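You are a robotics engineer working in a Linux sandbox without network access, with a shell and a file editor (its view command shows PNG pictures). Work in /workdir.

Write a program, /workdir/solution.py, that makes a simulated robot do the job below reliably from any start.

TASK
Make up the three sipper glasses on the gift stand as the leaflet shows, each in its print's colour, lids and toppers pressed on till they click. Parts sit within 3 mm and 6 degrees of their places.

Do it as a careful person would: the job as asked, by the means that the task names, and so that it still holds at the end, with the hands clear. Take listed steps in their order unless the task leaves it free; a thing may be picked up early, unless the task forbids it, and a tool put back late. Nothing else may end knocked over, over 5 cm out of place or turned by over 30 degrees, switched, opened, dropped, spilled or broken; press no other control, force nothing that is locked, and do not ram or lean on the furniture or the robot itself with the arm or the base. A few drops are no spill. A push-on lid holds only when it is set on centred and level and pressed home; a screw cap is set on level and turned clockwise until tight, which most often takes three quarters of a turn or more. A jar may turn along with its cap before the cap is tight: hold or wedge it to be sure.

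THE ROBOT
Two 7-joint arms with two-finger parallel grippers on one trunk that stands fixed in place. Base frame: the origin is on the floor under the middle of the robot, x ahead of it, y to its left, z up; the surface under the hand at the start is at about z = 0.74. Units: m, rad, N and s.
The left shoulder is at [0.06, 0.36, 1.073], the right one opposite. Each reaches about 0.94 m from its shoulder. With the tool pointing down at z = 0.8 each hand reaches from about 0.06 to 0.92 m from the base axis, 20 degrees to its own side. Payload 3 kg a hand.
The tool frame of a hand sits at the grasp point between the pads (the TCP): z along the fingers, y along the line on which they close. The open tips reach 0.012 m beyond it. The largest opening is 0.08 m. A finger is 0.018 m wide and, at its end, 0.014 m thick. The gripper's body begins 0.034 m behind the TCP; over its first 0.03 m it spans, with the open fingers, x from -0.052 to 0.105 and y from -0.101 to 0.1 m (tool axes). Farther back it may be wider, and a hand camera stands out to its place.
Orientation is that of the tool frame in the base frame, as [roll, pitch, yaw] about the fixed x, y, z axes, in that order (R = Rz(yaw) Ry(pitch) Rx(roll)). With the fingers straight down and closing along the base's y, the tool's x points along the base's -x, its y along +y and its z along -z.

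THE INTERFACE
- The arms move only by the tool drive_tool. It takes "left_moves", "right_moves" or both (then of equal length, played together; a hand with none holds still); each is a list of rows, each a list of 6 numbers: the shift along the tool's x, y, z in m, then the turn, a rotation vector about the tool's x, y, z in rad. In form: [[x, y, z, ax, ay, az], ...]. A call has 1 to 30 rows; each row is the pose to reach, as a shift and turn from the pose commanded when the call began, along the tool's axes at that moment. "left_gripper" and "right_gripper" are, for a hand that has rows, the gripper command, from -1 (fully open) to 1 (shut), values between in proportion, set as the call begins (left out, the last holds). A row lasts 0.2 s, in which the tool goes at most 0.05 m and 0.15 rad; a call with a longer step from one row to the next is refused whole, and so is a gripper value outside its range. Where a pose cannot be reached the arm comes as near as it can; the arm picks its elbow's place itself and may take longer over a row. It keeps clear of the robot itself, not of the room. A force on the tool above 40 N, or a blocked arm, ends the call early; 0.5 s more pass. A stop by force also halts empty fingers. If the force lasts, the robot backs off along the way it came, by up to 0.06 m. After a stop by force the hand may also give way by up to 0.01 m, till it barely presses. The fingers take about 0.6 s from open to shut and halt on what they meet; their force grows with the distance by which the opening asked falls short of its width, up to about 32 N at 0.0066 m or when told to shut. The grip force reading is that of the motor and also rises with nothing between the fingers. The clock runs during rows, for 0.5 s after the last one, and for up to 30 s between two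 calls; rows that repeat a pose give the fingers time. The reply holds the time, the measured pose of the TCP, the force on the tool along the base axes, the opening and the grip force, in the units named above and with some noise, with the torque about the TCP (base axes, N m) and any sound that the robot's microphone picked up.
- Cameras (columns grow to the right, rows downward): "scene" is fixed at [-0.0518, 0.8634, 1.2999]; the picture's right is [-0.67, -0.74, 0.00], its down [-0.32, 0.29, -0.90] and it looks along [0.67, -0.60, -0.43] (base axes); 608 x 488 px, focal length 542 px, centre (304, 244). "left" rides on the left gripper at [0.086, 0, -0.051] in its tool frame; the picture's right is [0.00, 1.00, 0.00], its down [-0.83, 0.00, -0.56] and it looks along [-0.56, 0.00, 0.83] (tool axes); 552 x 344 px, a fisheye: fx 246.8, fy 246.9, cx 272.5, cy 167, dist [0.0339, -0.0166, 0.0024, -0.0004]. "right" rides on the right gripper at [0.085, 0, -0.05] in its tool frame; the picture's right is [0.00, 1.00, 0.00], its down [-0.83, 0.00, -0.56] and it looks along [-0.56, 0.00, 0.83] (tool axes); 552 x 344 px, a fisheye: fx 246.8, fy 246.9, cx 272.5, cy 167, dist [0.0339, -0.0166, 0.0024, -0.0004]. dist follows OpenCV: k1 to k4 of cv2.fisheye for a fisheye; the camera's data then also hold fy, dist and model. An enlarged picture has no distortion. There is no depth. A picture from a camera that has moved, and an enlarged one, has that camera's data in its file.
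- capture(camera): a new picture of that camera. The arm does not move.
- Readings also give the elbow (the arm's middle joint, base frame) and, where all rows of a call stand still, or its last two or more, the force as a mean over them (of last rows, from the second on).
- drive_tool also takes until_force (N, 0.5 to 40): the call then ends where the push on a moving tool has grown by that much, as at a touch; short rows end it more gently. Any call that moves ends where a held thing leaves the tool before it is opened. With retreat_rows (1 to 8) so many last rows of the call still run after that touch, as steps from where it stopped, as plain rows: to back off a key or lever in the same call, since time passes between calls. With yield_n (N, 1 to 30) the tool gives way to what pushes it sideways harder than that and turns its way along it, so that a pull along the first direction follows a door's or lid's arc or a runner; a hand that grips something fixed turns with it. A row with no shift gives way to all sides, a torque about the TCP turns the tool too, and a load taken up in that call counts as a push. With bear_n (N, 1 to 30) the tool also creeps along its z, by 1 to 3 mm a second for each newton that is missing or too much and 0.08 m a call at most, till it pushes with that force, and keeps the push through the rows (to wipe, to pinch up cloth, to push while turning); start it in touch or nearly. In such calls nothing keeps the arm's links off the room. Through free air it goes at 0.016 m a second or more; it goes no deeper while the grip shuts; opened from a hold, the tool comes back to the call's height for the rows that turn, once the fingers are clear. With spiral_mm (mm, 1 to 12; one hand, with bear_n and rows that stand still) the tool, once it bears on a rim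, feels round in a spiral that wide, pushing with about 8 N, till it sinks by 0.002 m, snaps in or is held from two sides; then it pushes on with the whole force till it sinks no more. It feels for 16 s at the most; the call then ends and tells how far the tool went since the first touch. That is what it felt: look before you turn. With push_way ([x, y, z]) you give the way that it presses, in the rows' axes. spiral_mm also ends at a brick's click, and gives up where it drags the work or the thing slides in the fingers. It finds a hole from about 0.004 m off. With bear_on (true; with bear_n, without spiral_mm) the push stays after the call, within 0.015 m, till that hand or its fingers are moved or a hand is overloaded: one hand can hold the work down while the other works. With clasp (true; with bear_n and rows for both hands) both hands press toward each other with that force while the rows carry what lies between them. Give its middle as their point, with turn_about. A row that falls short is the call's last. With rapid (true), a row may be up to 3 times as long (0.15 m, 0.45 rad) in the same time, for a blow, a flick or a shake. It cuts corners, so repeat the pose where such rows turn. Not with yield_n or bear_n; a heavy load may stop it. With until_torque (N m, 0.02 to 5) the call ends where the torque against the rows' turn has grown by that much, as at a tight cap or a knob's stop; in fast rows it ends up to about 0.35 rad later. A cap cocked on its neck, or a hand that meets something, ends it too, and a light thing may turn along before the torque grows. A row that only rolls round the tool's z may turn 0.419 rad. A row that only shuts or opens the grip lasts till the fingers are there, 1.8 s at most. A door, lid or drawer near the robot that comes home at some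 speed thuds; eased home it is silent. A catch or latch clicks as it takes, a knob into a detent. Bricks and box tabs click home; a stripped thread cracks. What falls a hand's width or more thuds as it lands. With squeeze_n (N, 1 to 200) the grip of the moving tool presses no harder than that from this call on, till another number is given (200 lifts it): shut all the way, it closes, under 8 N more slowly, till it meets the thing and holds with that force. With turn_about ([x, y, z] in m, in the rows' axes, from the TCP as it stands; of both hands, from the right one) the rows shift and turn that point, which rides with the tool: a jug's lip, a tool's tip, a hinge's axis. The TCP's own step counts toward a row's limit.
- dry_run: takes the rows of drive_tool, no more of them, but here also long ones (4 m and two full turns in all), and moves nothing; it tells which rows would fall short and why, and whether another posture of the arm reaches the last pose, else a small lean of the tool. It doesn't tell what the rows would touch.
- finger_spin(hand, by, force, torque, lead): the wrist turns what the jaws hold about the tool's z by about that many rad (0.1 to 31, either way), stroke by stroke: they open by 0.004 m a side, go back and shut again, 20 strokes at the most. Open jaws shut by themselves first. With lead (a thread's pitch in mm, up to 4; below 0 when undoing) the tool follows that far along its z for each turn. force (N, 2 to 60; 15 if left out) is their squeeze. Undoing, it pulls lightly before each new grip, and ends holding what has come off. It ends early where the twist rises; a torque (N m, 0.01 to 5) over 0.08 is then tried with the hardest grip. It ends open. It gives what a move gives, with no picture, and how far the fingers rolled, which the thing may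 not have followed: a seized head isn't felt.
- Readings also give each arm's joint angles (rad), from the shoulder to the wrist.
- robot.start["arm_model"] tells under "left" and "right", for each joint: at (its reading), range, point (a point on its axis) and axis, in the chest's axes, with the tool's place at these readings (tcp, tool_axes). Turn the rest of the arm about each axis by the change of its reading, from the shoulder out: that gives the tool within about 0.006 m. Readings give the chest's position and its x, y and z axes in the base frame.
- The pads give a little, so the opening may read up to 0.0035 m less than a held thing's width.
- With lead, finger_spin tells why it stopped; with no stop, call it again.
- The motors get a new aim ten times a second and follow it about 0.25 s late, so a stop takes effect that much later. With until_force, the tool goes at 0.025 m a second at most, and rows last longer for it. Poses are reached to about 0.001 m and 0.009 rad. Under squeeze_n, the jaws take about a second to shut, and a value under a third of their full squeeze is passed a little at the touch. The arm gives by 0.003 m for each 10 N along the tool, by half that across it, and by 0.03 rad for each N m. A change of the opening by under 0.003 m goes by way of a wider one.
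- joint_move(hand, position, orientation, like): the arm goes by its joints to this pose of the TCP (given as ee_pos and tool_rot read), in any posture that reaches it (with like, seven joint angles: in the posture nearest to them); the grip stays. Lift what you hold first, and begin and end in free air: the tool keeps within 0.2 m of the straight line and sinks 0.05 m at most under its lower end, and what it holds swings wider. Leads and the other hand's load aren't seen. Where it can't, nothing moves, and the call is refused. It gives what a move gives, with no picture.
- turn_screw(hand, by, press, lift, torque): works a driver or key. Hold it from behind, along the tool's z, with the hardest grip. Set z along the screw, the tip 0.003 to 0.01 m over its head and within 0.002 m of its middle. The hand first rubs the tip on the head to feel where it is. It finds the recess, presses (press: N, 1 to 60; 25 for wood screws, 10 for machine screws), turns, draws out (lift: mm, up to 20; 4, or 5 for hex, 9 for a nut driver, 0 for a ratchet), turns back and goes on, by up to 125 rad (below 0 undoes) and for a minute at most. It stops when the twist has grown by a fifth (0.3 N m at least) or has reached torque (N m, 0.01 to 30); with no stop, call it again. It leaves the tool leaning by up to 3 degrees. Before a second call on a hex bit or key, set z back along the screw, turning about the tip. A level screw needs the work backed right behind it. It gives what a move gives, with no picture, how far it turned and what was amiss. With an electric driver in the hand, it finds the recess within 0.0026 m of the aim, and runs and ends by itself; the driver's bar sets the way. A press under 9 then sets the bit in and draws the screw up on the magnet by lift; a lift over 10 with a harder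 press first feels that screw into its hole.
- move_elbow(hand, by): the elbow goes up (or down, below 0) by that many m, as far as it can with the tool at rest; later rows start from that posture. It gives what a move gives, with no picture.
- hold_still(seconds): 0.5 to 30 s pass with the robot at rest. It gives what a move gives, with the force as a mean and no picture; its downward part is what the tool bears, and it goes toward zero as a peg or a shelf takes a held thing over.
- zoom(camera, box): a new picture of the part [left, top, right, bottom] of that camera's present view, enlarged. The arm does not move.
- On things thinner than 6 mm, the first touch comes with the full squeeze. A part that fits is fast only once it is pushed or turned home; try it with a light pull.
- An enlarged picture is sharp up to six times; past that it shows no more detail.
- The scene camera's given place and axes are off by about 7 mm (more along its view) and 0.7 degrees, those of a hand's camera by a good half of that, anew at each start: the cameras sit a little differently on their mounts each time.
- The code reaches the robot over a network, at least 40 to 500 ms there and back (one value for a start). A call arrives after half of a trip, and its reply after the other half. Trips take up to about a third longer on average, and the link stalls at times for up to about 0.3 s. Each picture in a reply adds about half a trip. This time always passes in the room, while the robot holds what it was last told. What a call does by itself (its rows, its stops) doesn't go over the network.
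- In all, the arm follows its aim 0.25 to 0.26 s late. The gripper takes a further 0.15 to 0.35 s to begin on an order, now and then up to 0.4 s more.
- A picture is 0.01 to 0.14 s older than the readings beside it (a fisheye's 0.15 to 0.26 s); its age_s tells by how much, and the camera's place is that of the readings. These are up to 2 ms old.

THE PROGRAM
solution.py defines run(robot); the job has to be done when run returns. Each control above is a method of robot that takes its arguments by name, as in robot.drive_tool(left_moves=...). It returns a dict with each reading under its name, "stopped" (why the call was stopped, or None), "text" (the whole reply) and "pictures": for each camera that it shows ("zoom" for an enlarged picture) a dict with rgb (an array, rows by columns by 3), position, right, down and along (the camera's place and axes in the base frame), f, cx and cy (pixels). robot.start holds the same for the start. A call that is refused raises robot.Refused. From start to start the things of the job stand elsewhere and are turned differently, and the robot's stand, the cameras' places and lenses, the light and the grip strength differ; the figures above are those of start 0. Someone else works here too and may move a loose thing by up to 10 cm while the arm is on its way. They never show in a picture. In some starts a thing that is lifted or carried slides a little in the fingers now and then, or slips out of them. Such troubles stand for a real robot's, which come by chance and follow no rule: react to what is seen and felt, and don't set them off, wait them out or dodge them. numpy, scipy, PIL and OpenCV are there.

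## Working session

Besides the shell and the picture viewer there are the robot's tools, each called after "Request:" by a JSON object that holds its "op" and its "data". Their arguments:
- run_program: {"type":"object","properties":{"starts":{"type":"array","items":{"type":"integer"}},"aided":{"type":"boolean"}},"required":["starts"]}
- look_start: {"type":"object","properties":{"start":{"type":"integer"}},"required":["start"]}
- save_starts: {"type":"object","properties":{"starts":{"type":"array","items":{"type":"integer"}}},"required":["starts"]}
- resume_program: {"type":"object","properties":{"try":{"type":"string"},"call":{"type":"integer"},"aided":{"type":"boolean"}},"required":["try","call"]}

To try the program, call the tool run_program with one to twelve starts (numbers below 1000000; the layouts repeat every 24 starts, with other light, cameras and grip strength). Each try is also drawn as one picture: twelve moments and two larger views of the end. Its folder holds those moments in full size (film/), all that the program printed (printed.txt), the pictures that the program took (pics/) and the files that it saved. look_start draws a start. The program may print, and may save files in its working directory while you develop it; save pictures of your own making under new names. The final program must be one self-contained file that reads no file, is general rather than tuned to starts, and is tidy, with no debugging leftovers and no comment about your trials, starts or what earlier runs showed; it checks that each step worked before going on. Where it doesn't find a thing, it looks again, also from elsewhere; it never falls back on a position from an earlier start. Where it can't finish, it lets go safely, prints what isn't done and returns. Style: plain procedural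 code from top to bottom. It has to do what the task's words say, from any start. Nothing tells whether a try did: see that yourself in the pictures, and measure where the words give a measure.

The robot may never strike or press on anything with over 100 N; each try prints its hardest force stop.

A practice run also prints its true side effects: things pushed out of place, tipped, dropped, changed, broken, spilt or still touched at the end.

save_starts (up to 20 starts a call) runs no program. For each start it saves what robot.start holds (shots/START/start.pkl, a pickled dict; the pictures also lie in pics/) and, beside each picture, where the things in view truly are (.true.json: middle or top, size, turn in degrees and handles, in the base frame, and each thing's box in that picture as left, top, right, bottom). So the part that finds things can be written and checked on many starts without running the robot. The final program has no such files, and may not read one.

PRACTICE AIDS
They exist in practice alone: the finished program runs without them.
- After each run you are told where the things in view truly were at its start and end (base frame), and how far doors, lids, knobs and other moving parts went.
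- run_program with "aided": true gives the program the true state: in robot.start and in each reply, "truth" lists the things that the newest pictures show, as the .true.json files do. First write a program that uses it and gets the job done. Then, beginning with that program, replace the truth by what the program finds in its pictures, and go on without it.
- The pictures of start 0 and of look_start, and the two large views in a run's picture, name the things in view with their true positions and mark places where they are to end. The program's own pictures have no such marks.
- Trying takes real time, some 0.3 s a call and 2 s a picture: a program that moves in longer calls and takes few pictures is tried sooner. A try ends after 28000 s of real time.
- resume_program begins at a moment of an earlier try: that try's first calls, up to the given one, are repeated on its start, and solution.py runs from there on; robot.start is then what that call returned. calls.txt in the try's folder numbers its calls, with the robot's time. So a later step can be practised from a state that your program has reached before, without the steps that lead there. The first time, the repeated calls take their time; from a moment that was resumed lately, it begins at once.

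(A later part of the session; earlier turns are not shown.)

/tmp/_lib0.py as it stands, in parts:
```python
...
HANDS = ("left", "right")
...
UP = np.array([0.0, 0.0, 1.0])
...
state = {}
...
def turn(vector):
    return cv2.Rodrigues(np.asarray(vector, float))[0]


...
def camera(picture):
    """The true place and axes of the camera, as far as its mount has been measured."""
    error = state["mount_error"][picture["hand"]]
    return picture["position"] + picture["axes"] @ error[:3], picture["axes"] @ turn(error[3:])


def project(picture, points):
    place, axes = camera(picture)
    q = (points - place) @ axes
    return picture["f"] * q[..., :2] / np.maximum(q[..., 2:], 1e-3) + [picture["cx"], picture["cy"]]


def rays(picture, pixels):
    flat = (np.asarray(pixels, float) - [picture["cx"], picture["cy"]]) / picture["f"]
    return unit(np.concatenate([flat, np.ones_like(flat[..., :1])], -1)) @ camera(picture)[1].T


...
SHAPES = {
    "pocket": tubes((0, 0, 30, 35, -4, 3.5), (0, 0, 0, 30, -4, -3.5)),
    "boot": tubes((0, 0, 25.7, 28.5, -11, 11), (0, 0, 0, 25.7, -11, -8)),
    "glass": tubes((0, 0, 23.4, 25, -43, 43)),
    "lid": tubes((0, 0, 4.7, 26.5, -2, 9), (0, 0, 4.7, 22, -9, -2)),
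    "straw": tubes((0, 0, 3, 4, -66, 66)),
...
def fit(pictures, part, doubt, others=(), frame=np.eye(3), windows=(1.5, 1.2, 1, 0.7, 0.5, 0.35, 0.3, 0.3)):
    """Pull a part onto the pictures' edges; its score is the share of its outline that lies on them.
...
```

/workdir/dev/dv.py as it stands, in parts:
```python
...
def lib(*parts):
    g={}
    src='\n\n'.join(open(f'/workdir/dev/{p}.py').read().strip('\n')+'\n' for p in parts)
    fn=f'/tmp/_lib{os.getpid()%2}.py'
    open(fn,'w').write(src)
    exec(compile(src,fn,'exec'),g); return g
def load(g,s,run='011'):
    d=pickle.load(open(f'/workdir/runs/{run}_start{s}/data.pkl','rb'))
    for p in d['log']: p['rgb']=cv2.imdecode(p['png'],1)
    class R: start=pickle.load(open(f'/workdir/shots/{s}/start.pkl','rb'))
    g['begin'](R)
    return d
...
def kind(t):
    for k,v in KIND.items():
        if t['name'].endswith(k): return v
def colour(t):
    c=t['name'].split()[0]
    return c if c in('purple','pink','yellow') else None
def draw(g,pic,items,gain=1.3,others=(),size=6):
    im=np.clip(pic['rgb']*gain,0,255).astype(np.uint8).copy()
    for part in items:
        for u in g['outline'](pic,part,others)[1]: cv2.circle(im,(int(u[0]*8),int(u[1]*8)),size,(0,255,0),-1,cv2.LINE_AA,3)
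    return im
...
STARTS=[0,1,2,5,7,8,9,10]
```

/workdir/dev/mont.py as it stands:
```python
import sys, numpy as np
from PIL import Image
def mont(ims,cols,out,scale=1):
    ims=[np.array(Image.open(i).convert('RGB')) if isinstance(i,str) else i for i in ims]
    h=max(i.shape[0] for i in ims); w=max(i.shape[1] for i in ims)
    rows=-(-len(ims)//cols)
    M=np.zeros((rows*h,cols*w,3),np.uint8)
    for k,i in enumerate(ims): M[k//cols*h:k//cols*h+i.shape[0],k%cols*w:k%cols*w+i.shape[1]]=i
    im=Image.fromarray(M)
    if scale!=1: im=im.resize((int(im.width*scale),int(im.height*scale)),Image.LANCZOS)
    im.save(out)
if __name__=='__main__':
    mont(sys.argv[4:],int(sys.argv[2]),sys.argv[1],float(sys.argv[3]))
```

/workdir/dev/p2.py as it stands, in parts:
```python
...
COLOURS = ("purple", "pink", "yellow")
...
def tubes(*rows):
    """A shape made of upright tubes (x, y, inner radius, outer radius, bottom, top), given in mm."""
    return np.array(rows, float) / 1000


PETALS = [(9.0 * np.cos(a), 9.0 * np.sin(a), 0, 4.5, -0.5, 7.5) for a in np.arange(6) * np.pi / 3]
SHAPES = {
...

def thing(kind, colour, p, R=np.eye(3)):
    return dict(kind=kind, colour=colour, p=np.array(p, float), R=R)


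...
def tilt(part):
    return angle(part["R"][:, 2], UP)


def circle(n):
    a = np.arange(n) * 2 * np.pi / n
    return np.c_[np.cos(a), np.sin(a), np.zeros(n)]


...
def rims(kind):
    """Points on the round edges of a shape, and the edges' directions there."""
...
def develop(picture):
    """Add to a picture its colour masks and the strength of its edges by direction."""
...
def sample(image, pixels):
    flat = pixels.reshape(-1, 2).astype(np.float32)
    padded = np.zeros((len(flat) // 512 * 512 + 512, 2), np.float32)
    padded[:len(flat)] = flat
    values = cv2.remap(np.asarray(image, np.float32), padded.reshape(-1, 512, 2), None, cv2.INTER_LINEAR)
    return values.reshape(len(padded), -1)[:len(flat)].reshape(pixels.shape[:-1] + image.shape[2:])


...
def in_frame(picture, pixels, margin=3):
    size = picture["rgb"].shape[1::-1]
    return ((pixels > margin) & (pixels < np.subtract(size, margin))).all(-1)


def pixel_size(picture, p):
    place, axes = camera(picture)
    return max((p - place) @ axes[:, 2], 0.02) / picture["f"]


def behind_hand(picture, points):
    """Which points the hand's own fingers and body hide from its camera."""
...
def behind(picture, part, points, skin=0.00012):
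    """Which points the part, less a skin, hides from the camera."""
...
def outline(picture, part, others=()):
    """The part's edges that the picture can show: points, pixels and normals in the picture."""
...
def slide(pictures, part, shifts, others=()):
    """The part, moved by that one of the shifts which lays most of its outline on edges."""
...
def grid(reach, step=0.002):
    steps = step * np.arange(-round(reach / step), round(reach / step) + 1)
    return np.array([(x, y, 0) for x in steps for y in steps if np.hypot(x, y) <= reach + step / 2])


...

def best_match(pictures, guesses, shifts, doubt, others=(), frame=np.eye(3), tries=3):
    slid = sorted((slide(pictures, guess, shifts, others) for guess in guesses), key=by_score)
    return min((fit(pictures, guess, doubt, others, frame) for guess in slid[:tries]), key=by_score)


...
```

```bash
cd /workdir; cat > dev/dims.py <<'E'
from dv import *
g=lib('p1','p2'); globals().update(g)
REF=pickle.load(open('dev/ref.pkl','rb'))
K=sys.argv[1]
def petals(d,r,a,b): return [(d*np.cos(t),d*np.sin(t),0,r,a,b) for t in np.arange(6)*np.pi/3]
M={'boot':(lambda x:tubes((0,0,x[0],x[1],-11,x[2]),(0,0,0,x[0],-11,x[3])),[25.7,28.5,11,-8]),
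 'glass':(lambda x:tubes((0,0,x[0],x[1],-43,x[2])),[23,25,43]),
 'lid':(lambda x:tubes((0,0,x[0],x[1],x[2],x[3]),(0,0,x[0],x[4],-9,x[2])),[4.7,26.5,-2,9,22]),
 'topper':(lambda x:tubes((0,0,x[0],x[1],x[8],x[2]),(0,0,0,x[3],x[2],x[5]),(0,0,0,x[6],x[5],x[7]),*petals(x[3],x[4],x[2],x[5])),[4.5,8,-.5,9,4.5,7.5,4.2,8.2,-9]),
 'straw':(lambda x:tubes((0,0,x[0],x[1],-66,x[2]),(0,0,x[0],x[1]+.12,x[2],x[3]),(0,0,x[0],x[1],x[3],x[4])),[3,4,44,50,66]),
}
mk,x=M[K]; x=np.array(x,float)
def setx(x): SHAPES[K]=mk(x); rims.cache_clear()
setx(x)
cases=[]
for s in STARTS:
    d=load(g,s)
    for hand in HANDS: state['mount_error'][hand]=REF[s,hand]
    for t in d['truth']:
        if kind(t)!=K or (K=='glass' and t['tilt']>0): continue
        pics=[p for p in d['log'] if p['tag']!='survey' and p['thing']['centre']==t['centre']]
        if not pics: continue
        for p in pics: develop(p)
        if t['tilt']==0:
            gs=[thing(K,None,t['centre'],turn(UP*np.radians(a))) for a in (range(0,60,10) if K=='topper' else [0])]
        else:
            gs=[thing(K,None,t['centre'],turn(UP*np.radians(b))@turn([np.radians(t['tilt']),0,0])@turn(UP*np.radians(a))) for a in (range(0,60,10) if K=='topper' else [0]) for b in range(0,360,15)]
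        r=best_match(pics,gs,grid(.003,.001),[2,2,.5]+([.1,.1,10] if t['tilt']==0 else [10,10,10]))
        for p in pics:
            for k in ('masks','hue','saturation','value','maps','png'): p.pop(k)
        cases.append((dict(state['mount_error']),pics,r,t))
def ev(x):
    setx(x); sc=[]
    for me,pics,r,t in cases:
        state['mount_error'].update(me)
        r=dict(r); 
        if t['tilt']==0: r['p']=np.r_[r['p'][:2],t['foot_top_z'][0]+{'boot':.011,'glass':.043,'lid':.009,'topper':.009,'straw':.066}[K]]
        sc.append(fit(pics,r,[2,2,.03]+[.1,.1,10] if t['tilt']==0 else [2,2,2,5,5,5],windows=(.5,.3,.25,.25))['score'])
    return np.mean(sc)
print(len(cases),ev(x))
for step in (1.6,.8,.4,.2,.1):
    for i in range(len(x)):
        best=ev(x)
        for sg in (1,-1):
            for n in range(4):
                y=x.copy(); y[i]+=sg*step; v=ev(y)
                if v>best+.0005: best,x=v,y
                else: break
    print(step,x,best)
setx(x); ims=[]
for me,pics,r,t in cases:
    state['mount_error'].update(me)
    r=fit(pics,r,[2,2,2]+[.1,.1,10] if t['tilt']==0 else [2,2,2,5,5,5])
    print(t['tilt'],round(tilt(r),1),((r['p']-t['centre'])*1000).round(1),round(r['score'],2),end=' | ')
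    c=project(pics[-1],r['p']+r['R'][:,2]*(.05 if K=='straw' else 0)).astype(int); w=int({'topper':.02,'straw':.02,'glass':.06}.get(K,.036)/pixel_size(pics[-1],r['p']))
    im=cv2.resize(cv2.getRectSubPix(draw(g,pics[-1],[r],size=4),(2*w,2*w),(float(c[0]),float(c[1]))),(300,300),interpolation=cv2.INTER_CUBIC)
    ims.append(im)
mont(ims[:24],6,f'/tmp/m_{K}.png')
E
(./py dev/dims.py boot; ./py dev/dims.py lid;./py dev/dims.py glass) > /tmp/o1 2>&1 & (./py dev/dims.py topper;  ./py dev/dims.py straw) >/tmp/o2 2>&1; wait; cat /tmp/o1 /tmp/o2
```

```text
24 0.65813582378562
1.6 [25.7 28.5 11.  -8. ] 0.65813582378562
0.8 [25.7 28.5 11.  -8. ] 0.65813582378562
0.4 [25.7 28.5 11.  -8.4] 0.6640876961861873
0.2 [25.5 28.7 10.4 -8.6] 0.7503203322320037
0.1 [25.6 28.7 10.3 -8.7] 0.7613026444475234
0 0.1 [ 0.3  0.5 -0.2] 0.86 | 0 0.1 [ 0.8  0.2 -0.2] 0.86 | 14 13.7 [-0.1  0.4  0.3] 0.76 | 17 16.6 [-0.2 -0.3  0.3] 0.72 | 0 0.1 [-0.3  0.   0.4] 0.88 | 0 0.1 [-0.3  0.6  0.6] 0.75 | 0 0.1 [ 0.1  0.4 -0. ] 0.9 | 0 0.1 [0.  0.5 0.2] 0.83 | 0 0.1 [-0.4  0.7  0.1] 0.87 | 16 15.5 [-0.7  0.3  0.4] 0.73 | 0 0.0 [-0.4 -0.4  0.1] 0.84 | 0 0.2 [-0.6 -0.2  0.9] 0.72 | 0 0.0 [ 1.  -0.4 -0.1] 0.88 | 0 0.1 [0.1 0.4 0.5] 0.8 | 13 12.8 [-0.  -0.1  0.2] 0.73 | 0 0.1 [0.9 0.3 0.9] 0.84 | 17 16.6 [-0.2  1.6  0.9] 0.73 | 0 0.0 [-0.1  0.6  0.6] 0.72 | 11 11.1 [ 0.4 -0.5  0.6] 0.68 | 0 0.2 [-0.3 -1.4  0.1] 0.72 | 0 0.1 [-0.4 -1.  -0.3] 0.89 | 0 0.0 [-0.6  0.1  0.3] 0.72 | 0 0.1 [ 0.  -0.1  0.6] 0.86 | 0 0.1 [-0.   0.6  0. ] 0.79 | 24 0.8083751931899128
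1.6 [ 4.7 26.5 -2.   9.  20.4] 0.8096930350841243
0.8 [ 4.7 26.5 -2.   9.  20.4] 0.8096930350841243
0.4 [ 4.7 26.5 -2.   9.  20.4] 0.8096930350841243
0.2 [ 4.7 26.5 -2.   8.8 20.4] 0.8117453784864592
0.1 [ 4.6 26.5 -2.1  8.8 20.4] 0.8191442395715476
0 0.0 [-0.6  0.  -0.3] 0.94 | 0 0.1 [-0.9  0.7 -0.1] 0.86 | 0 0.1 [-0.5  1.2 -0.3] 0.82 | 0 0.0 [-0.4  0.5  0.3] 0.88 | 0 0.1 [-0.7  0.7  0.2] 0.86 | 0 0.0 [-0.5 -0.1  0.2] 0.93 | 0 0.1 [-1.7  0.8 -0.2] 0.83 | 0 0.0 [-0.9  0.3  0.4] 0.81 | 24 24.1 [-0.6  0.4  1.3] 0.64 | 16 15.8 [-1.3 -0.2  0.9] 0.83 | 0 0.0 [-0.5 -0.4  0.3] 0.85 | 0 0.1 [ 0.1 -0.2 -0.2] 0.8 | 19 19.1 [-0.1  0.6 -0.1] 0.93 | 0 0.1 [-0.   0.8  0. ] 0.7 | 0 0.0 [0.2 0.  0.3] 0.92 | 0 0.0 [-0.1  1.9  0.7] 0.92 | 0 0.0 [ 0.1  2.  -0.1] 0.93 | 0 0.2 [-0.5  1.   0.1] 0.74 | 0 0.1 [-0.  -0.7  0.2] 0.84 | 0 0.0 [-0.3 -0.6 -0.1] 0.91 | 0 0.2 [-0.4 -1.2 -0. ] 0.8 | 0 0.0 [-1.1  1.   0.1] 0.89 | 0 0.0 [-0.8  0.8 -0.3] 0.91 | 0 0.2 [-0.6  1.3  0.1] 0.76 | 20 0.6720564224929417
1.6 [23. 25. 43.] 0.6720564224929417
0.8 [23. 25. 43.] 0.6720564224929417
0.4 [23. 25. 43.] 0.6720564224929417
0.2 [23.2 24.8 43. ] 0.7246237563786219
0.1 [23.2 24.9 42.9] 0.7413216722092932
0 0.1 [0.  0.1 0.1] 0.79 | 0 0.1 [-0.4  0.5  0.1] 0.79 | 0 0.3 [-0.   0.1 -0.2] 0.81 | 0 0.1 [-0.1  0.1  0.6] 0.74 | 0 0.1 [-0.  -0.3  0.1] 0.79 | 0 0.1 [-0.8  0.3  0. ] 0.77 | 0 0.3 [-0.2  0.4 -0.7] 0.69 | 0 0.1 [-1.   0.5  0. ] 0.8 | 0 0.3 [-0.3 -0.   0.3] 0.7 | 0 0.1 [-0.6 -0.6  0.5] 0.77 | 0 0.1 [-0.1 -0.4  0.3] 0.74 | 0 0.1 [-0.1  0.6  0. ] 0.79 | 0 0.2 [ 0.3  0.1 -0.3] 0.81 | 0 0.2 [-0.2  0.3  0.1] 0.76 | 0 0.2 [0.1 0.5 0.1] 0.8 | 0 0.4 [ 0.1  0.5 -0.3] 0.8 | 0 0.4 [ 0.4 -0.6 -0.3] 0.75 | 0 0.3 [-0.1  0.6 -0.4] 0.79 | 0 0.2 [-0.   0.9 -0.1] 0.7 | 0 0.2 [-0.6  0.8 -0.1] 0.79 | /tmp/_lib1.py:393: RuntimeWarning: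 invalid value encountered in sqrt
  heights = np.linspace(bottom, top, int(60 * np.sqrt(top - bottom) + 100 * (top - bottom)) + 2)[1:-1]
23 0.6011617612948154
Traceback (most recent call last):
  File "/workdir/dev/dims.py", line 46, in <module>
    y=x.copy(); y[i]+=sg*step; v=ev(y)
                                 ~~^^^
  File "/workdir/dev/dims.py", line 38, in ev
    sc.append(fit(pics,r,[2,2,.03]+[.1,.1,10] if t['tilt']==0 else [2,2,2,5,5,5],windows=(.5,.3,.25,.25))['score'])
              ~~~^^^^^^^^^^^^^^^^^^^^^^^^^^^^^^^^^^^^^^^^^^^^^^^^^^^^^^^^^^^^^^^^^^^^^^^^^^^^^^^^^^^^^^^^
  File "/tmp/_lib1.py", line 468, in fit
    found = [edge_offsets(picture, part, others, window) for picture in pictures]
             ~~~~~~~~~~~~^^^^^^^^^^^^^^^^^^^^^^^^^^^^^^^
  File "/tmp/_lib1.py", line 443, in edge_offsets
    points, pixels, normals = outline(picture, part, others)
                              ~~~~~~~^^^^^^^^^^^^^^^^^^^^^^^
  File "/tmp/_lib1.py", line 393, in outline
    heights = np.linspace(bottom, top, int(60 * np.sqrt(top - bottom) + 100 * (top - bottom)) + 2)[1:-1]
                                       ~~~^^^^^^^^^^^^^^^^^^^^^^^^^^^^^^^^^^^^^^^^^^^^^^^^^^^
ValueError: cannot convert float NaN to integer
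24 0.6415811606611251
1.6 [ 4.6  4.  39.2 50.  66. ] 0.7480294726488971
0.8 [ 4.6  4.  39.2 50.  66. ] 0.7480294726488971
0.4 [ 4.6  4.4 40.  50.  64.4] 0.7753004940211029
0.2 [ 4.6  4.2 40.  50.  64.4] 0.7830433516645295
0.1 [ 4.6  4.3 39.9 50.  64.4] 0.7851305054960319
0 0.1 [ 6.7  2.9 -0.4] 0.71 | 0 0.1 [0.8 1.2 0.3] 0.8 | 0 0.1 [1.7 1.8 0.3] 0.8 | 0 0.1 [ 5.4  1.9 -0.4] 0.78 | 0 0.1 [ 2.6  1.6 -0.7] 0.82 | 0 0.1 [ 3.2  1.6 -0.2] 0.82 | 0 0.0 [ 5.1  2.3 -0.2] 0.76 | 0 0.0 [1.2 1.4 0.3] 0.8 | 0 0.0 [2.4 1.5 0.1] 0.79 | 0 0.1 [ 6.3  2.3 -0.6] 0.77 | 0 0.1 [ 4.9  3.3 -1.1] 0.77 | 0 0.1 [ 3.9  1.8 -0.7] 0.8 | 0 0.1 [ 6.6  2.6 -0.6] 0.74 | 0 0.1 [ 2.6  1.6 -1. ] 0.82 | 0 0.0 [2.4 1.5 0.3] 0.81 | 0 0.0 [ 6.   2.5 -0.3] 0.73 | 0 0.1 [ 2.2  2.8 -1. ] 0.81 | 0 0.0 [ 2.3  2.  -0.1] 0.8 | 0 0.0 [ 6.1 -1.4 -0.4] 0.77 | 0 0.0 [ 3.9 -1.8 -0.5] 0.78 | 0 0.0 [ 3.2 -1.4  0.1] 0.8 | 0 0.1 [ 5.9  2.4 -0.2] 0.74 | 0 0.1 [1.9 1.7 0.2] 0.8 | 0 0.0 [ 1.1  2.  -0.3] 0.8 | 
```

```bash
cd /workdir; cat > /tmp/a.py <<'E'
from dv import *
g=lib('p1','p2'); globals().update(g)
REF=pickle.load(open('dev/ref.pkl','rb'))
SHAPES['straw']=tubes((0,0,3,4,-66,41),(0,0,3,4.12,41,48),(0,0,3,4,48,66))
ims=[];ims2=[]
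for s in (0,1,5,9):
    d=load(g,s)
    for hand in HANDS: state['mount_error'][hand]=REF[s,hand]
    for p in d['log']:
        if p['tag']!='close' or kind(p['thing']) not in('straw','topper'): continue
        t=p['thing']; develop(p)
        r=thing(kind(t),None,t['centre'],turn(UP*np.radians(t['yaw'])))
        if r['kind']=='topper':
            gs=[r] if t['tilt']==0 else [thing('topper',None,t['centre'],turn(UP*np.radians(b))@turn([np.radians(t['tilt']),0,0])@turn(UP*np.radians(a))) for a in (range(0,60,10)) for b in range(0,360,15)]
            r=best_match([p],gs,grid(.003,.001),[2,2,.5]+([.1,.1,10] if t['tilt']==0 else [10,10,10]))
        c=project(p,r['p']+r['R'][:,2]*(.055 if r['kind']=='straw' else 0)); w=int(.02/pixel_size(p,r['p']))
        im=cv2.resize(cv2.getRectSubPix(np.clip(p['rgb']*1.3,0,255).astype(np.uint8),(2*w,2*w),(float(c[0]),float(c[1]))),(400,400),interpolation=cv2.INTER_CUBIC)
        for u in outline(p,r)[1]:
            u=(u-c)*200/w+199.5
            cv2.circle(im,(int(u[0]*8),int(u[1]*8)),6,(0,255,0),-1,cv2.LINE_AA,3)
        (ims if r['kind']=='straw' else ims2).append(im)
mont(ims[:4]+ims2[:12],4,'/tmp/m.png')
E
./py /tmp/a.py
```

```text
(no output)
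```

View /tmp/m.png

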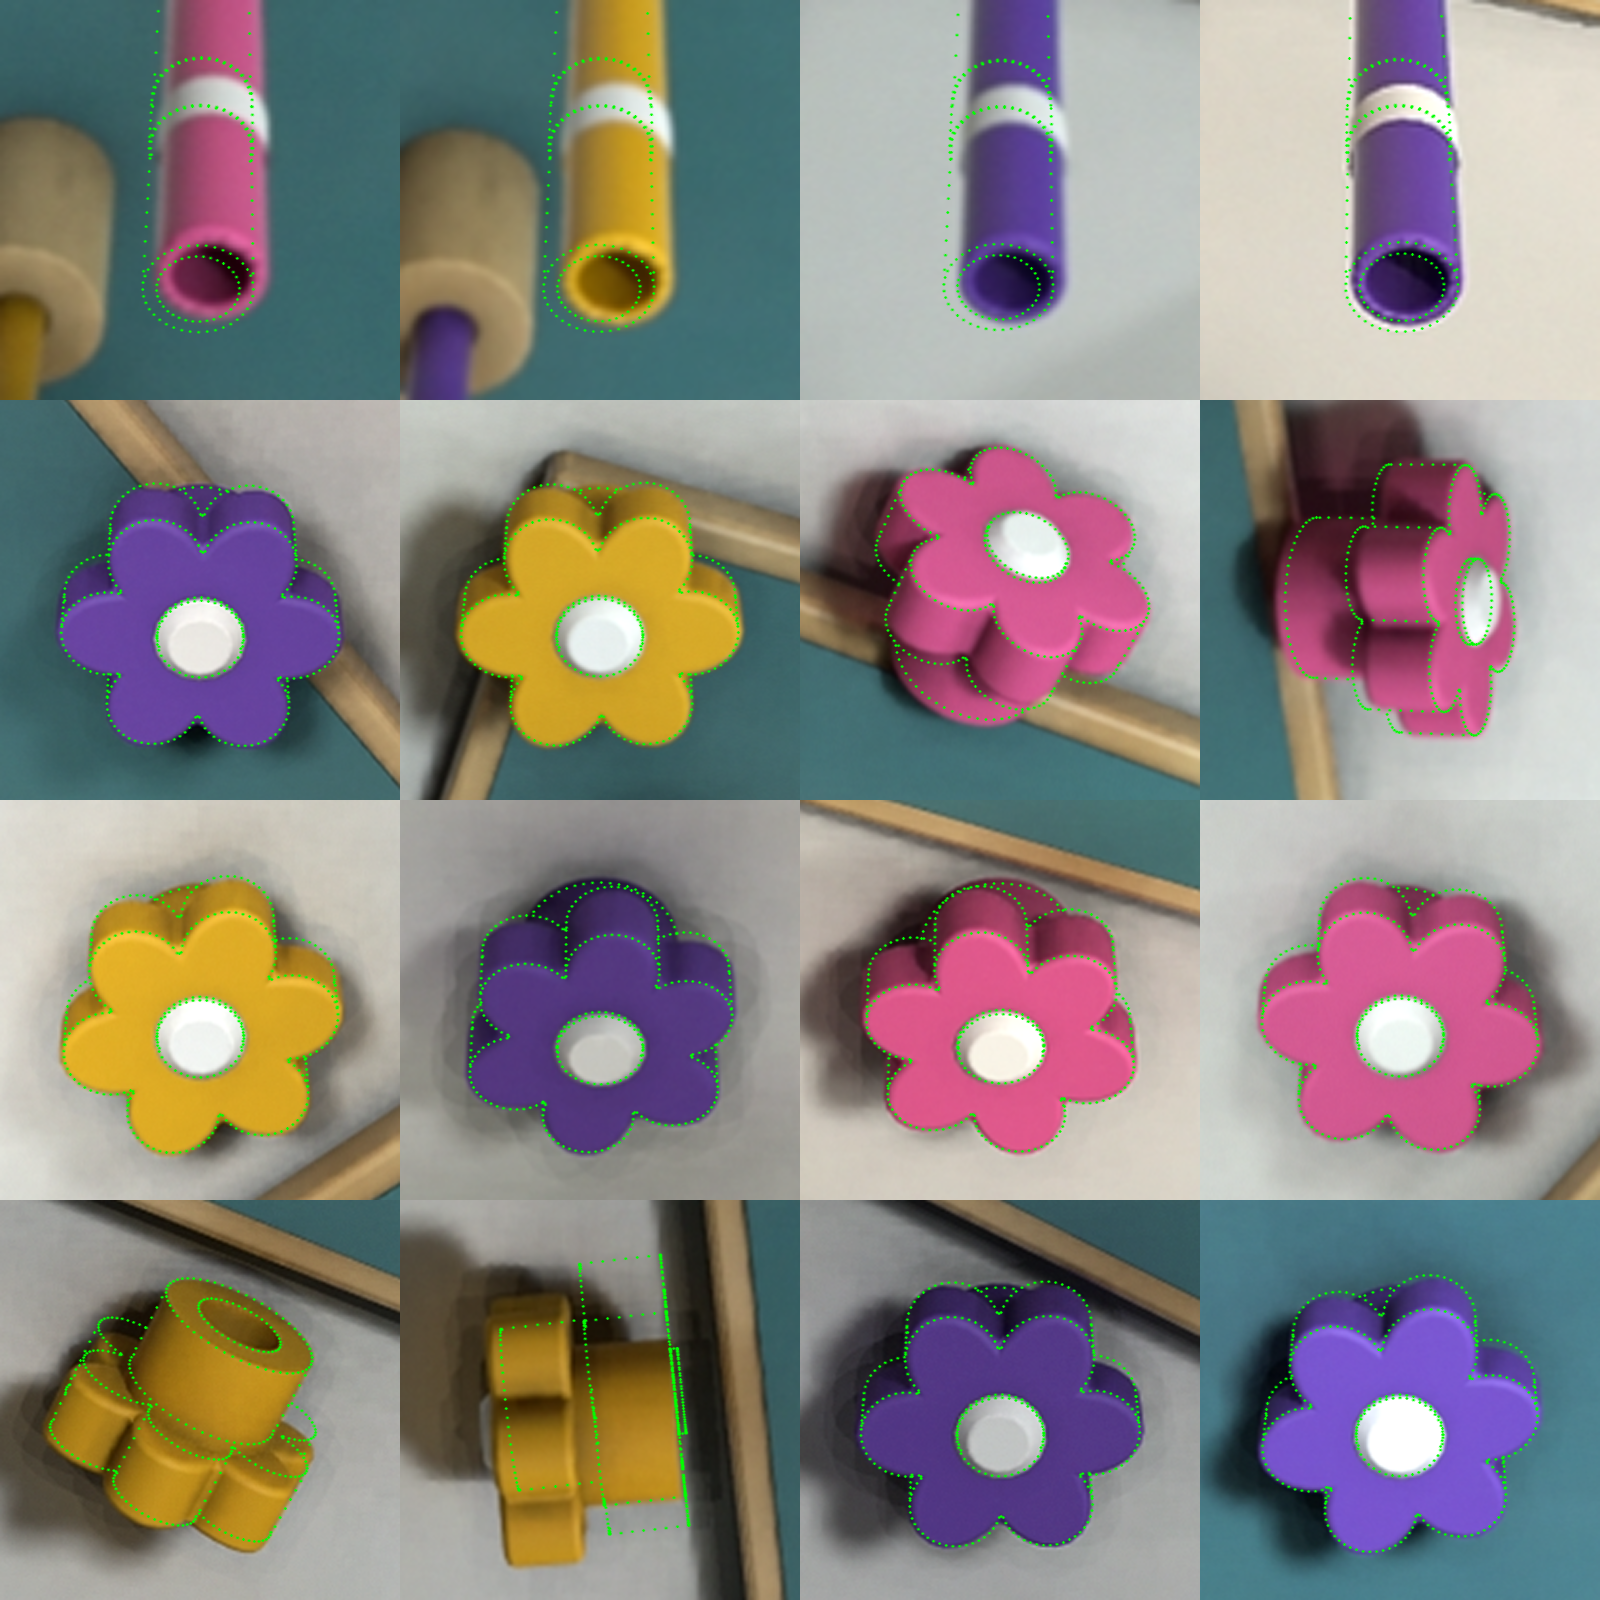

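```bash
cd /workdir; python3 - <<'E'
s=open('dev/p2.py').read()
s=s.replace('''def best_match(pictures, guesses, shifts, doubt, others=(), frame=np.eye(3), tries=3):
    slid = sorted((slide(pictures, guess, shifts, others) for guess in guesses), key=by_score)
    return min((fit(pictures, guess, doubt, others, frame) for guess in slid[:tries]), key=by_score)
''','''def colour_agreement(pictures, part, others):
    """How well the part's colour fills its outline and ends there."""
    agreed = [[False]]
    for picture in pictures:
        _, pixels, normals = outline(picture, part, others)
        step = normals * max(0.0012 / pixel_size(picture, part["p"]), 2)
        beside = np.vstack([pixels + step, pixels - step])
        place = camera(picture)[0]
        far = place + rays(picture, beside) * (np.linalg.norm(part["p"] - place) + 0.08)
        covered = behind(picture, part, far)
        judged = ~behind_hand(picture, far)
        for other in others:
            judged &= covered | ~behind(picture, other, far, -0.001)
        agreed.append(((sample(picture["masks"][part["colour"]], beside) > 0.5) == covered)[judged])
    return np.concatenate(agreed).mean()


def best_match(pictures, guesses, shifts, doubt, others=(), frame=np.eye(3), tries=3):
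    """Slide every guess over the pictures, fit the most promising ones and give the best."""
    def judged(part):
        painted = part["kind"] != "glass" and part["colour"]
        return dict(part, score=part["score"] * (colour_agreement(pictures, part, others) ** 2 if painted else 1))

    slid = sorted((slide(pictures, guess, shifts, others) for guess in guesses), key=by_score)
    slid = sorted(map(judged, slid[:8 * tries]), key=by_score)
    return min((judged(fit(pictures, guess, doubt, others, frame)) for guess in slid[:tries]), key=by_score)
''')
open('dev/p2.py','w').write(s)
s=open('dev/dims.py').read()
s=s.replace("[4.5,8,-.5,9,4.5,7.5,4.2,8.2,-9]","[4.5,8,-.2,9,4.5,7.4,4.2,8.,-9.4]").replace("[3,4,44,50,66]","[3,4,45,50.5,65.6]").replace("x[1]+.12","x[1]+.2")
s=s.replace("for step in (1.6,.8,.4,.2,.1):","for step in (.4,.2,.1):").replace("def ev(x):\n    setx(x); sc=[]","def ev(x):\n    setx(x); sc=[]\n    if (SHAPES[K][:,5]-SHAPES[K][:,4]).min()<1e-4 or (SHAPES[K][:,3]-SHAPES[K][:,2]).min()<.7e-3: return 0")
s=s.replace("thing(K,None,","thing(K,colour(t),").replace("            for k in ('masks'","            for k in ('masks'")
open('dev/dims.py','w').write(s)
E
./py dev/dims.py topper > /tmp/o1 2>&1 & ./py dev/dims.py straw >/tmp/o2 2>&1; wait; cat /tmp/o1; echo; cat /tmp/o2; python3 dev/mont.py /tmp/m.png 1 1 /tmp/m_topper.png
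```

```text
23 0.6307512443643587
0.4 [ 4.5  8.   0.6  9.   4.5  7.8  4.2  8.4 -9.8] 0.6649500833309362
0.2 [ 4.3  8.   1.   9.2  4.5  7.6  4.2  8.2 -9.8] 0.7036198763659077
0.1 [ 4.3  8.   1.   9.2  4.4  7.7  4.3  8.3 -9.7] 0.7230497312782116
0 0.0 [ 0.1  0.4 -0.3] 0.78 | 72 70.7 [-0.7  1.  -0.3] 0.7 | 0 0.0 [-1.2  0.3  1. ] 0.78 | 0 0.0 [-0.6  0.7  1.6] 0.76 | 0 0.0 [-0.8  0.7  1.5] 0.77 | 0 0.0 [-0.7  0.6  1.1] 0.78 | 0 0.0 [-1.5  0.5  0.2] 0.79 | 0 0.0 [-1.1  1.  -0.1] 0.77 | 0 0.0 [0.1 0.5 0.8] 0.79 | 0 0.0 [-0.8 -0.2  0.8] 0.77 | 90 90.3 [-0.8 -0.3  3.6] 0.61 | 0 0.0 [-0.5  1.   0.7] 0.77 | 0 0.0 [-0.4  0.4  0.7] 0.78 | 0 0.0 [-0.1  0.6  1.5] 0.78 | 0 0.0 [-0.8  0.6  1.2] 0.79 | 0 0.0 [-0.4  1.1  1. ] 0.77 | 0 0.0 [-1.3  1.3  1.7] 0.73 | 0 0.0 [-0.8 -1.6  0.4] 0.79 | 0 0.0 [-1.3 -1.4  0.6] 0.78 | 0 0.0 [-1.  -1.5  0.7] 0.78 | 180 179.8 [-1.   1.   0.3] 0.74 | 0 0.0 [-0.5 -0.   1.9] 0.8 | 0 0.0 [-1.5  1.3  0.7] 0.8 | 
24 0.7330104472456735
0.4 [ 3.   4.  45.4 50.5 65.6] 0.7417062181377739
0.2 [ 2.8  4.  45.4 50.5 65.4] 0.7474198504205329
0.1 [ 2.9  4.1 45.4 50.5 65.3] 0.753961607984194
0 0.1 [ 1.4  1.4 -2.6] 0.67 | 0 0.2 [-1.5  0.3  0.5] 0.76 | 0 0.2 [-0.5  1.1 -0.1] 0.76 | 0 0.1 [ 0.4  0.4 -0.9] 0.76 | 0 0.1 [-0.5  0.5  0.3] 0.78 | 0 0.1 [-0.4  0.4 -0.1] 0.78 | 0 0.0 [-0.4  1.1 -1.2] 0.75 | 0 0.1 [-1.4  0.6 -0.4] 0.76 | 0 0.1 [-0.8  0.7 -0.9] 0.77 | 0 0.1 [ 0.9  0.1 -0.1] 0.74 | 0 0.1 [0.4 0.5 0.2] 0.74 | 0 0.1 [0.5 0.1 0.7] 0.76 | 0 0.0 [ 0.9  1.1 -0.7] 0.74 | 0 0.1 [0.1 0.7 0.2] 0.77 | 0 0.1 [-0.4  0.7  0.1] 0.77 | 0 0.0 [ 0.5  1.  -1.9] 0.74 | 0 0.0 [-0.2  1.8  0.6] 0.77 | 0 0.0 [-0.4  1.1 -0.5] 0.77 | 0 0.1 [ 0.7 -1.5 -0.9] 0.76 | 0 0.0 [ 0.3 -2.1 -0.5] 0.75 | 0 0.0 [ 0.4 -1.6 -0.4] 0.77 | 0 0.1 [ 0.3  0.9 -1.1] 0.76 | 0 0.1 [-1.   0.7 -0.4] 0.77 | 0 0.1 [-1.1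  1.4 -0.8] 0.77 | 
```

View /tmp/m.png

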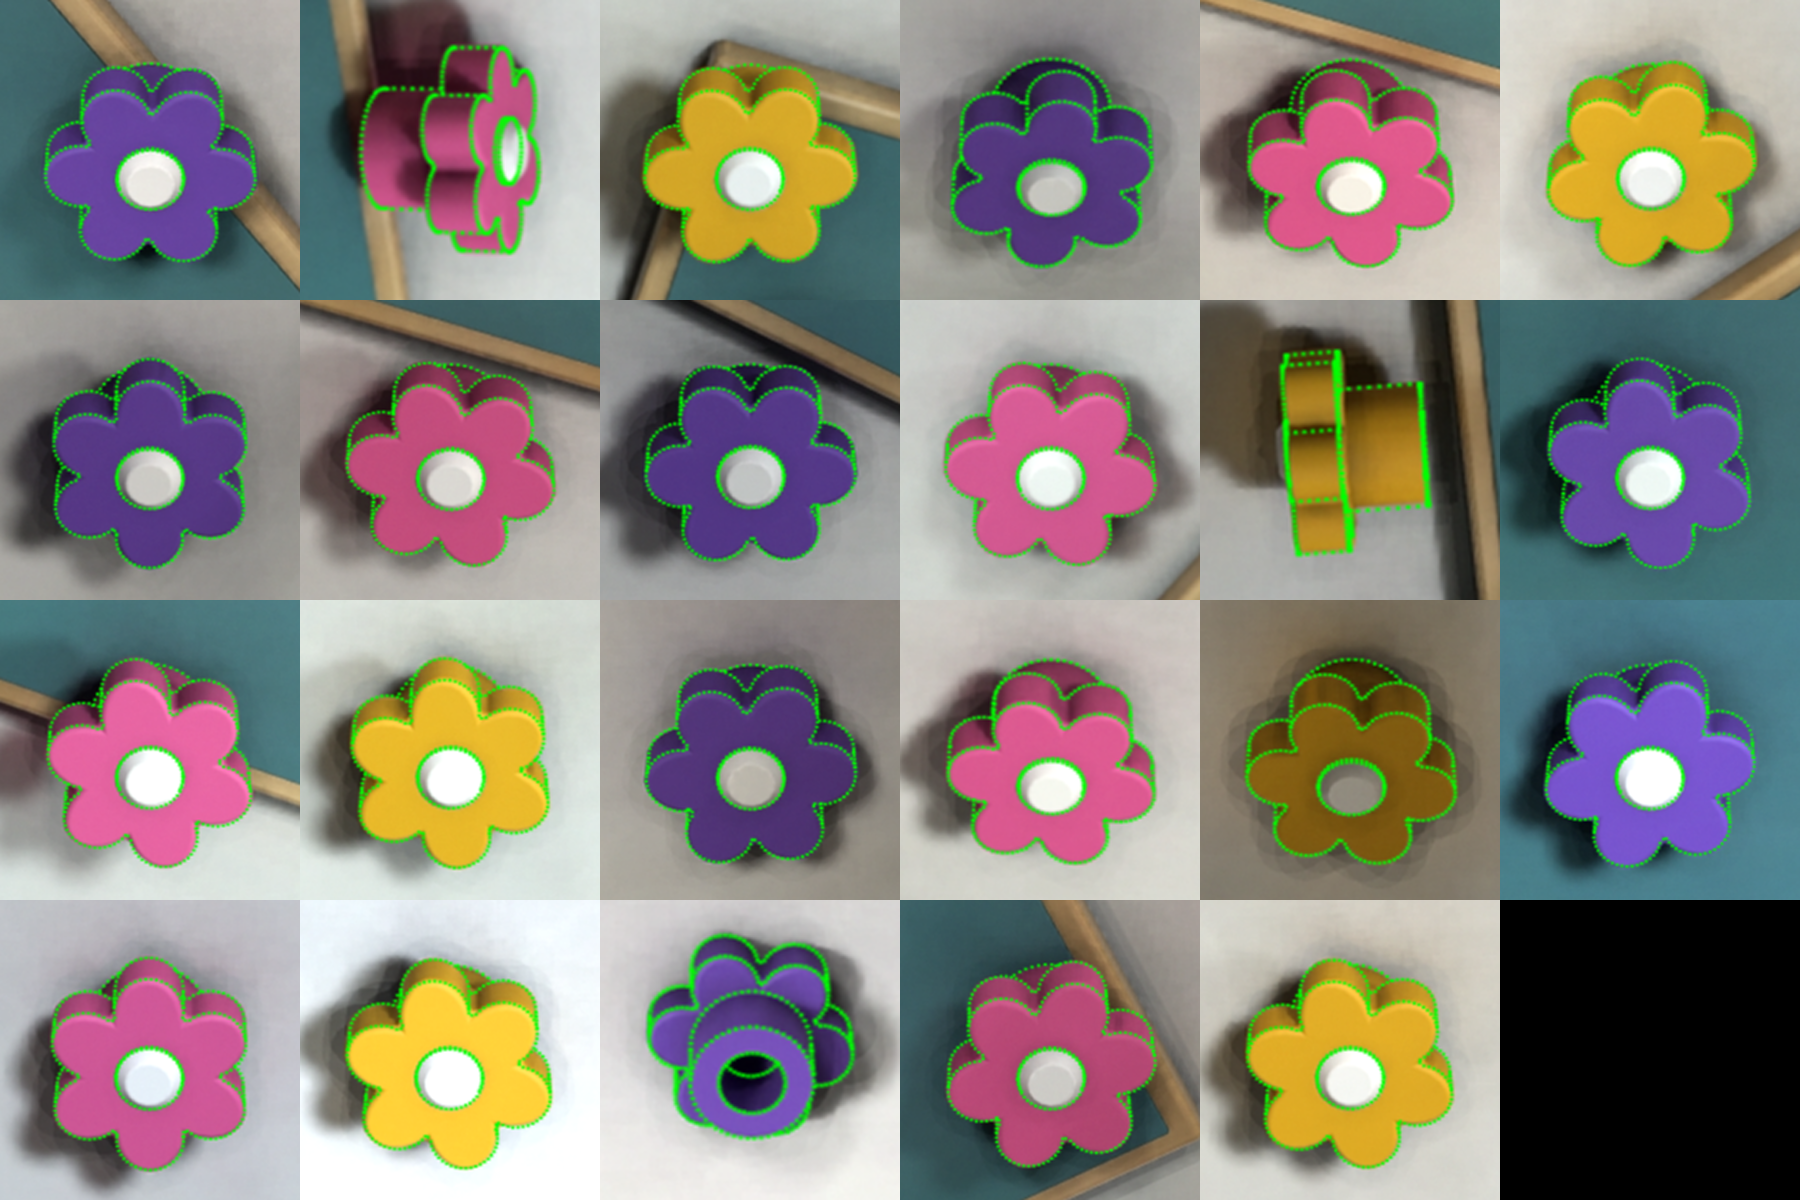

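```bash
cd /workdir; python3 - <<'E'
s=open('dev/p2.py').read()
a=s.index('PETALS =');b=s.index('def thing')
s=s[:a]+'''PETALS = [(9.2 * np.cos(a), 9.2 * np.sin(a), 0, 4.4, 1.7, 8.4) for a in np.arange(6) * np.pi / 3]
SHAPES = {
    "pocket": tubes((0, 0, 30, 35, -4, 3.5), (0, 0, 0, 30, -4, -3.5)),
    "boot": tubes((0, 0, 25.6, 28.7, -10.8, 10.5), (0, 0, 0, 25.6, -10.8, -8.5)),
    "glass": tubes((0, 0, 23.2, 24.9, -43, 43)),
    "lid": tubes((0, 0, 4.6, 26.5, -2, 8.9), (0, 0, 4.6, 22, -9, -2)),
    "straw": tubes((0, 0, 2.9, 4.05, -66, 45.4), (0, 0, 2.9, 4.25, 45.4, 50.5), (0, 0, 2.9, 4.05, 50.5, 65.4)),
    "topper": tubes((0, 0, 4.3, 8, -9, 1.7), (0, 0, 0, 9.2, 1.7, 8.4), (0, 0, 0, 4.3, 8.4, 9), *PETALS),
    "holder": tubes((0, 0, 4.6, 12, -15, 15)),
}


'''+s[b:]
open('dev/p2.py','w').write(s)
E
cat > /tmp/a.py <<'E'
from dv import *
g=lib('p1','p2'); globals().update(g)
REF=pickle.load(open('dev/ref.pkl','rb'))
cases=[]
for s in STARTS:
    d=load(g,s)
    for hand in HANDS: state['mount_error'][hand]=REF[s,hand]
    t=[t for t in d['truth'] if kind(t)=='stand'][0]; R=turn(UP*np.radians(t['yaw']))
    for i,c in enumerate(COLOURS):
        r=thing('pocket',c,np.r_[t['centre'][:2],.7555]+R[:,0]*.08*(i-1))
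        pics=[develop(p) if 'edges' not in p else p for p in d['log'] if p['hand']=='left' and in_frame(p,project(p,r['p']+.036*circle(8))).all()]
        pics=sorted(pics,key=lambda p:pixel_size(p,r['p']))[:4]
        if not pics: continue
        for p in pics:
            for k in ('hue','saturation','value','png'): p.pop(k,0)
        q=fit(pics,r,[2,2,.01,.01,.01,.01]); print(s,c,((q['p']-r['p'])*1000).round(1),round(q['score'],2),[round(pixel_size(p,r['p'])*1000,2) for p in pics])
        cases.append((dict(state['mount_error']),pics,q))
mk=lambda x:tubes((0,0,x[0],x[1],x[2],x[3]),(0,0,0,x[0],x[2]-1,x[4]))
x=np.array([30,35,-4,3.5,-3.5])
def ev(x):
    SHAPES['pocket']=mk(x); rims.cache_clear(); sc=[]
    for me,pics,r in cases:
        state['mount_error'].update(me); sc.append(fit(pics,r,[2,2,.01,.01,.01,.01],windows=(.5,.3,.25))['score'])
    return np.mean(sc)
for step in (.8,.4,.2,.1):
    for i in range(len(x)):
        best=ev(x)
        for sg in (1,-1):
            for n in range(4):
                y=x.copy(); y[i]+=sg*step; v=ev(y)
                if v>best+.0005: best,x=v,y
                else: break
    print(step,x,best)
ev(x);ims=[]
for me,pics,r in sorted(cases,key=lambda c:pixel_size(c[1][0],c[2]['p']))[:8]:
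    state['mount_error'].update(me); p=pics[0]
    c=project(p,r['p']); w=int(.045/pixel_size(p,r['p']))
    im=cv2.resize(cv2.getRectSubPix(np.clip(p['rgb']*1.3,0,255).astype(np.uint8),(2*w,2*w),(float(c[0]),float(c[1]))),(400,400),interpolation=cv2.INTER_CUBIC)
    for u in outline(p,r)[1]:
        u=(u-c)*200/w+199.5
        cv2.circle(im,(int(u[0]*8),int(u[1]*8)),6,(0,255,0),-1,cv2.LINE_AA,3)
    ims.append(im)
mont(ims,4,'/tmp/m.png')
E
./py /tmp/a.py
```

```text
0 purple [-0.3  1.5 -0. ] 0.56 [np.float64(0.67), np.float64(0.86), np.float64(0.86), np.float64(1.11)]
0 pink [-0.5  0.8 -0. ] 0.61 [np.float64(0.7), np.float64(0.86), np.float64(0.86), np.float64(1.11)]
0 yellow [ 0.5 -1.1 -0. ] 0.63 [np.float64(0.73), np.float64(0.85), np.float64(1.11), np.float64(1.11)]
1 purple [-0.2  1.9 -0. ] 0.64 [np.float64(0.7), np.float64(0.98), np.float64(0.99), np.float64(1.19)]
1 pink [-0.2 -0.1 -0. ] 0.63 [np.float64(0.72), np.float64(0.98), np.float64(0.98), np.float64(1.19)]
1 yellow [ 0.4 -2.2 -0. ] 0.6 [np.float64(0.73), np.float64(0.97), np.float64(0.97), np.float64(1.18)]
2 purple [ 0.1 -0.8  0. ] 0.41 [np.float64(0.57), np.float64(0.86), np.float64(0.86), np.float64(1.11)]
2 pink [-0.9  0.2 -0. ] 0.65 [np.float64(0.68), np.float64(0.96), np.float64(0.97), np.float64(1.17)]
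2 yellow [ 1.3 -0.7 -0. ] 0.68 [np.float64(0.8), np.float64(1.07), np.float64(1.07)]
5 purple [-0.7 -2.4 -0. ] 0.6 [np.float64(0.67), np.float64(0.89)]
5 pink [-0.7 -0.5 -0. ] 0.56 [np.float64(0.64), np.float64(0.9), np.float64(0.9)]
5 yellow [-0.8  0.7 -0. ] 0.59 [np.float64(0.61), np.float64(0.9), np.float64(0.91)]
7 purple [ 0.8  2.  -0. ] 0.68 [np.float64(0.69), np.float64(1.13), np.float64(1.13)]
7 pink [ 0.   0.1 -0. ] 0.65 [np.float64(0.7), np.float64(1.11), np.float64(1.11)]
7 yellow [-0.4 -1.6 -0. ] 0.63 [np.float64(0.71), np.float64(1.1), np.float64(1.1)]
8 purple [-1.1  1.3 -0. ] 0.58 [np.float64(0.59), np.float64(0.92), np.float64(0.93), np.float64(1.14)]
8 pink [-0.4 -0.1 -0. ] 0.62 [np.float64(0.67), np.float64(0.97), np.float64(0.97), np.float64(1.17)]
8 yellow [ 0.5 -2.  -0. ] 0.62 [np.float64(0.75), np.float64(1.02), np.float64(1.2), np.float64(1.2)]
9 purple [-0.1  0.8 -0. ] 0.57 [np.float64(0.6), np.float64(0.85), np.float64(0.85), np.float64(1.11)]
9 pink [ 0.1 -1.  -0. ] 0.59 [np.float64(0.65), np.float64(0.85), np.float64(1.11), np.float64(1.11)]
9 yellow [ 0.5 -1.  -0. ] 0.46 [np.float64(0.7), np.float64(0.85), np.float64(1.11)]
10 purple [ 1.4 -1.2 -0. ] 0.63 [np.float64(0.75), np.float64(0.87), np.float64(1.11), np.float64(1.11)]
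10 pink [-0.4  0.8 -0. ] 0.57 [np.float64(0.67), np.float64(0.82), np.float64(0.82), np.float64(1.08)]
10 yellow [-1.   0.5 -0. ] 0.47 [np.float64(0.59), np.float64(0.77), np.float64(0.77), np.float64(1.05)]
0.8 [29.2 34.2 -4.8  2.7 -3.5] 0.7231014400706423
0.4 [29.6 33.8 -4.8  3.1 -3.5] 0.7516983304421329
0.2 [29.6 34.  -4.8  3.1 -3.5] 0.7529323504061702
0.1 [29.6 33.9 -4.8  3.1 -3.5] 0.7538539933067675
```

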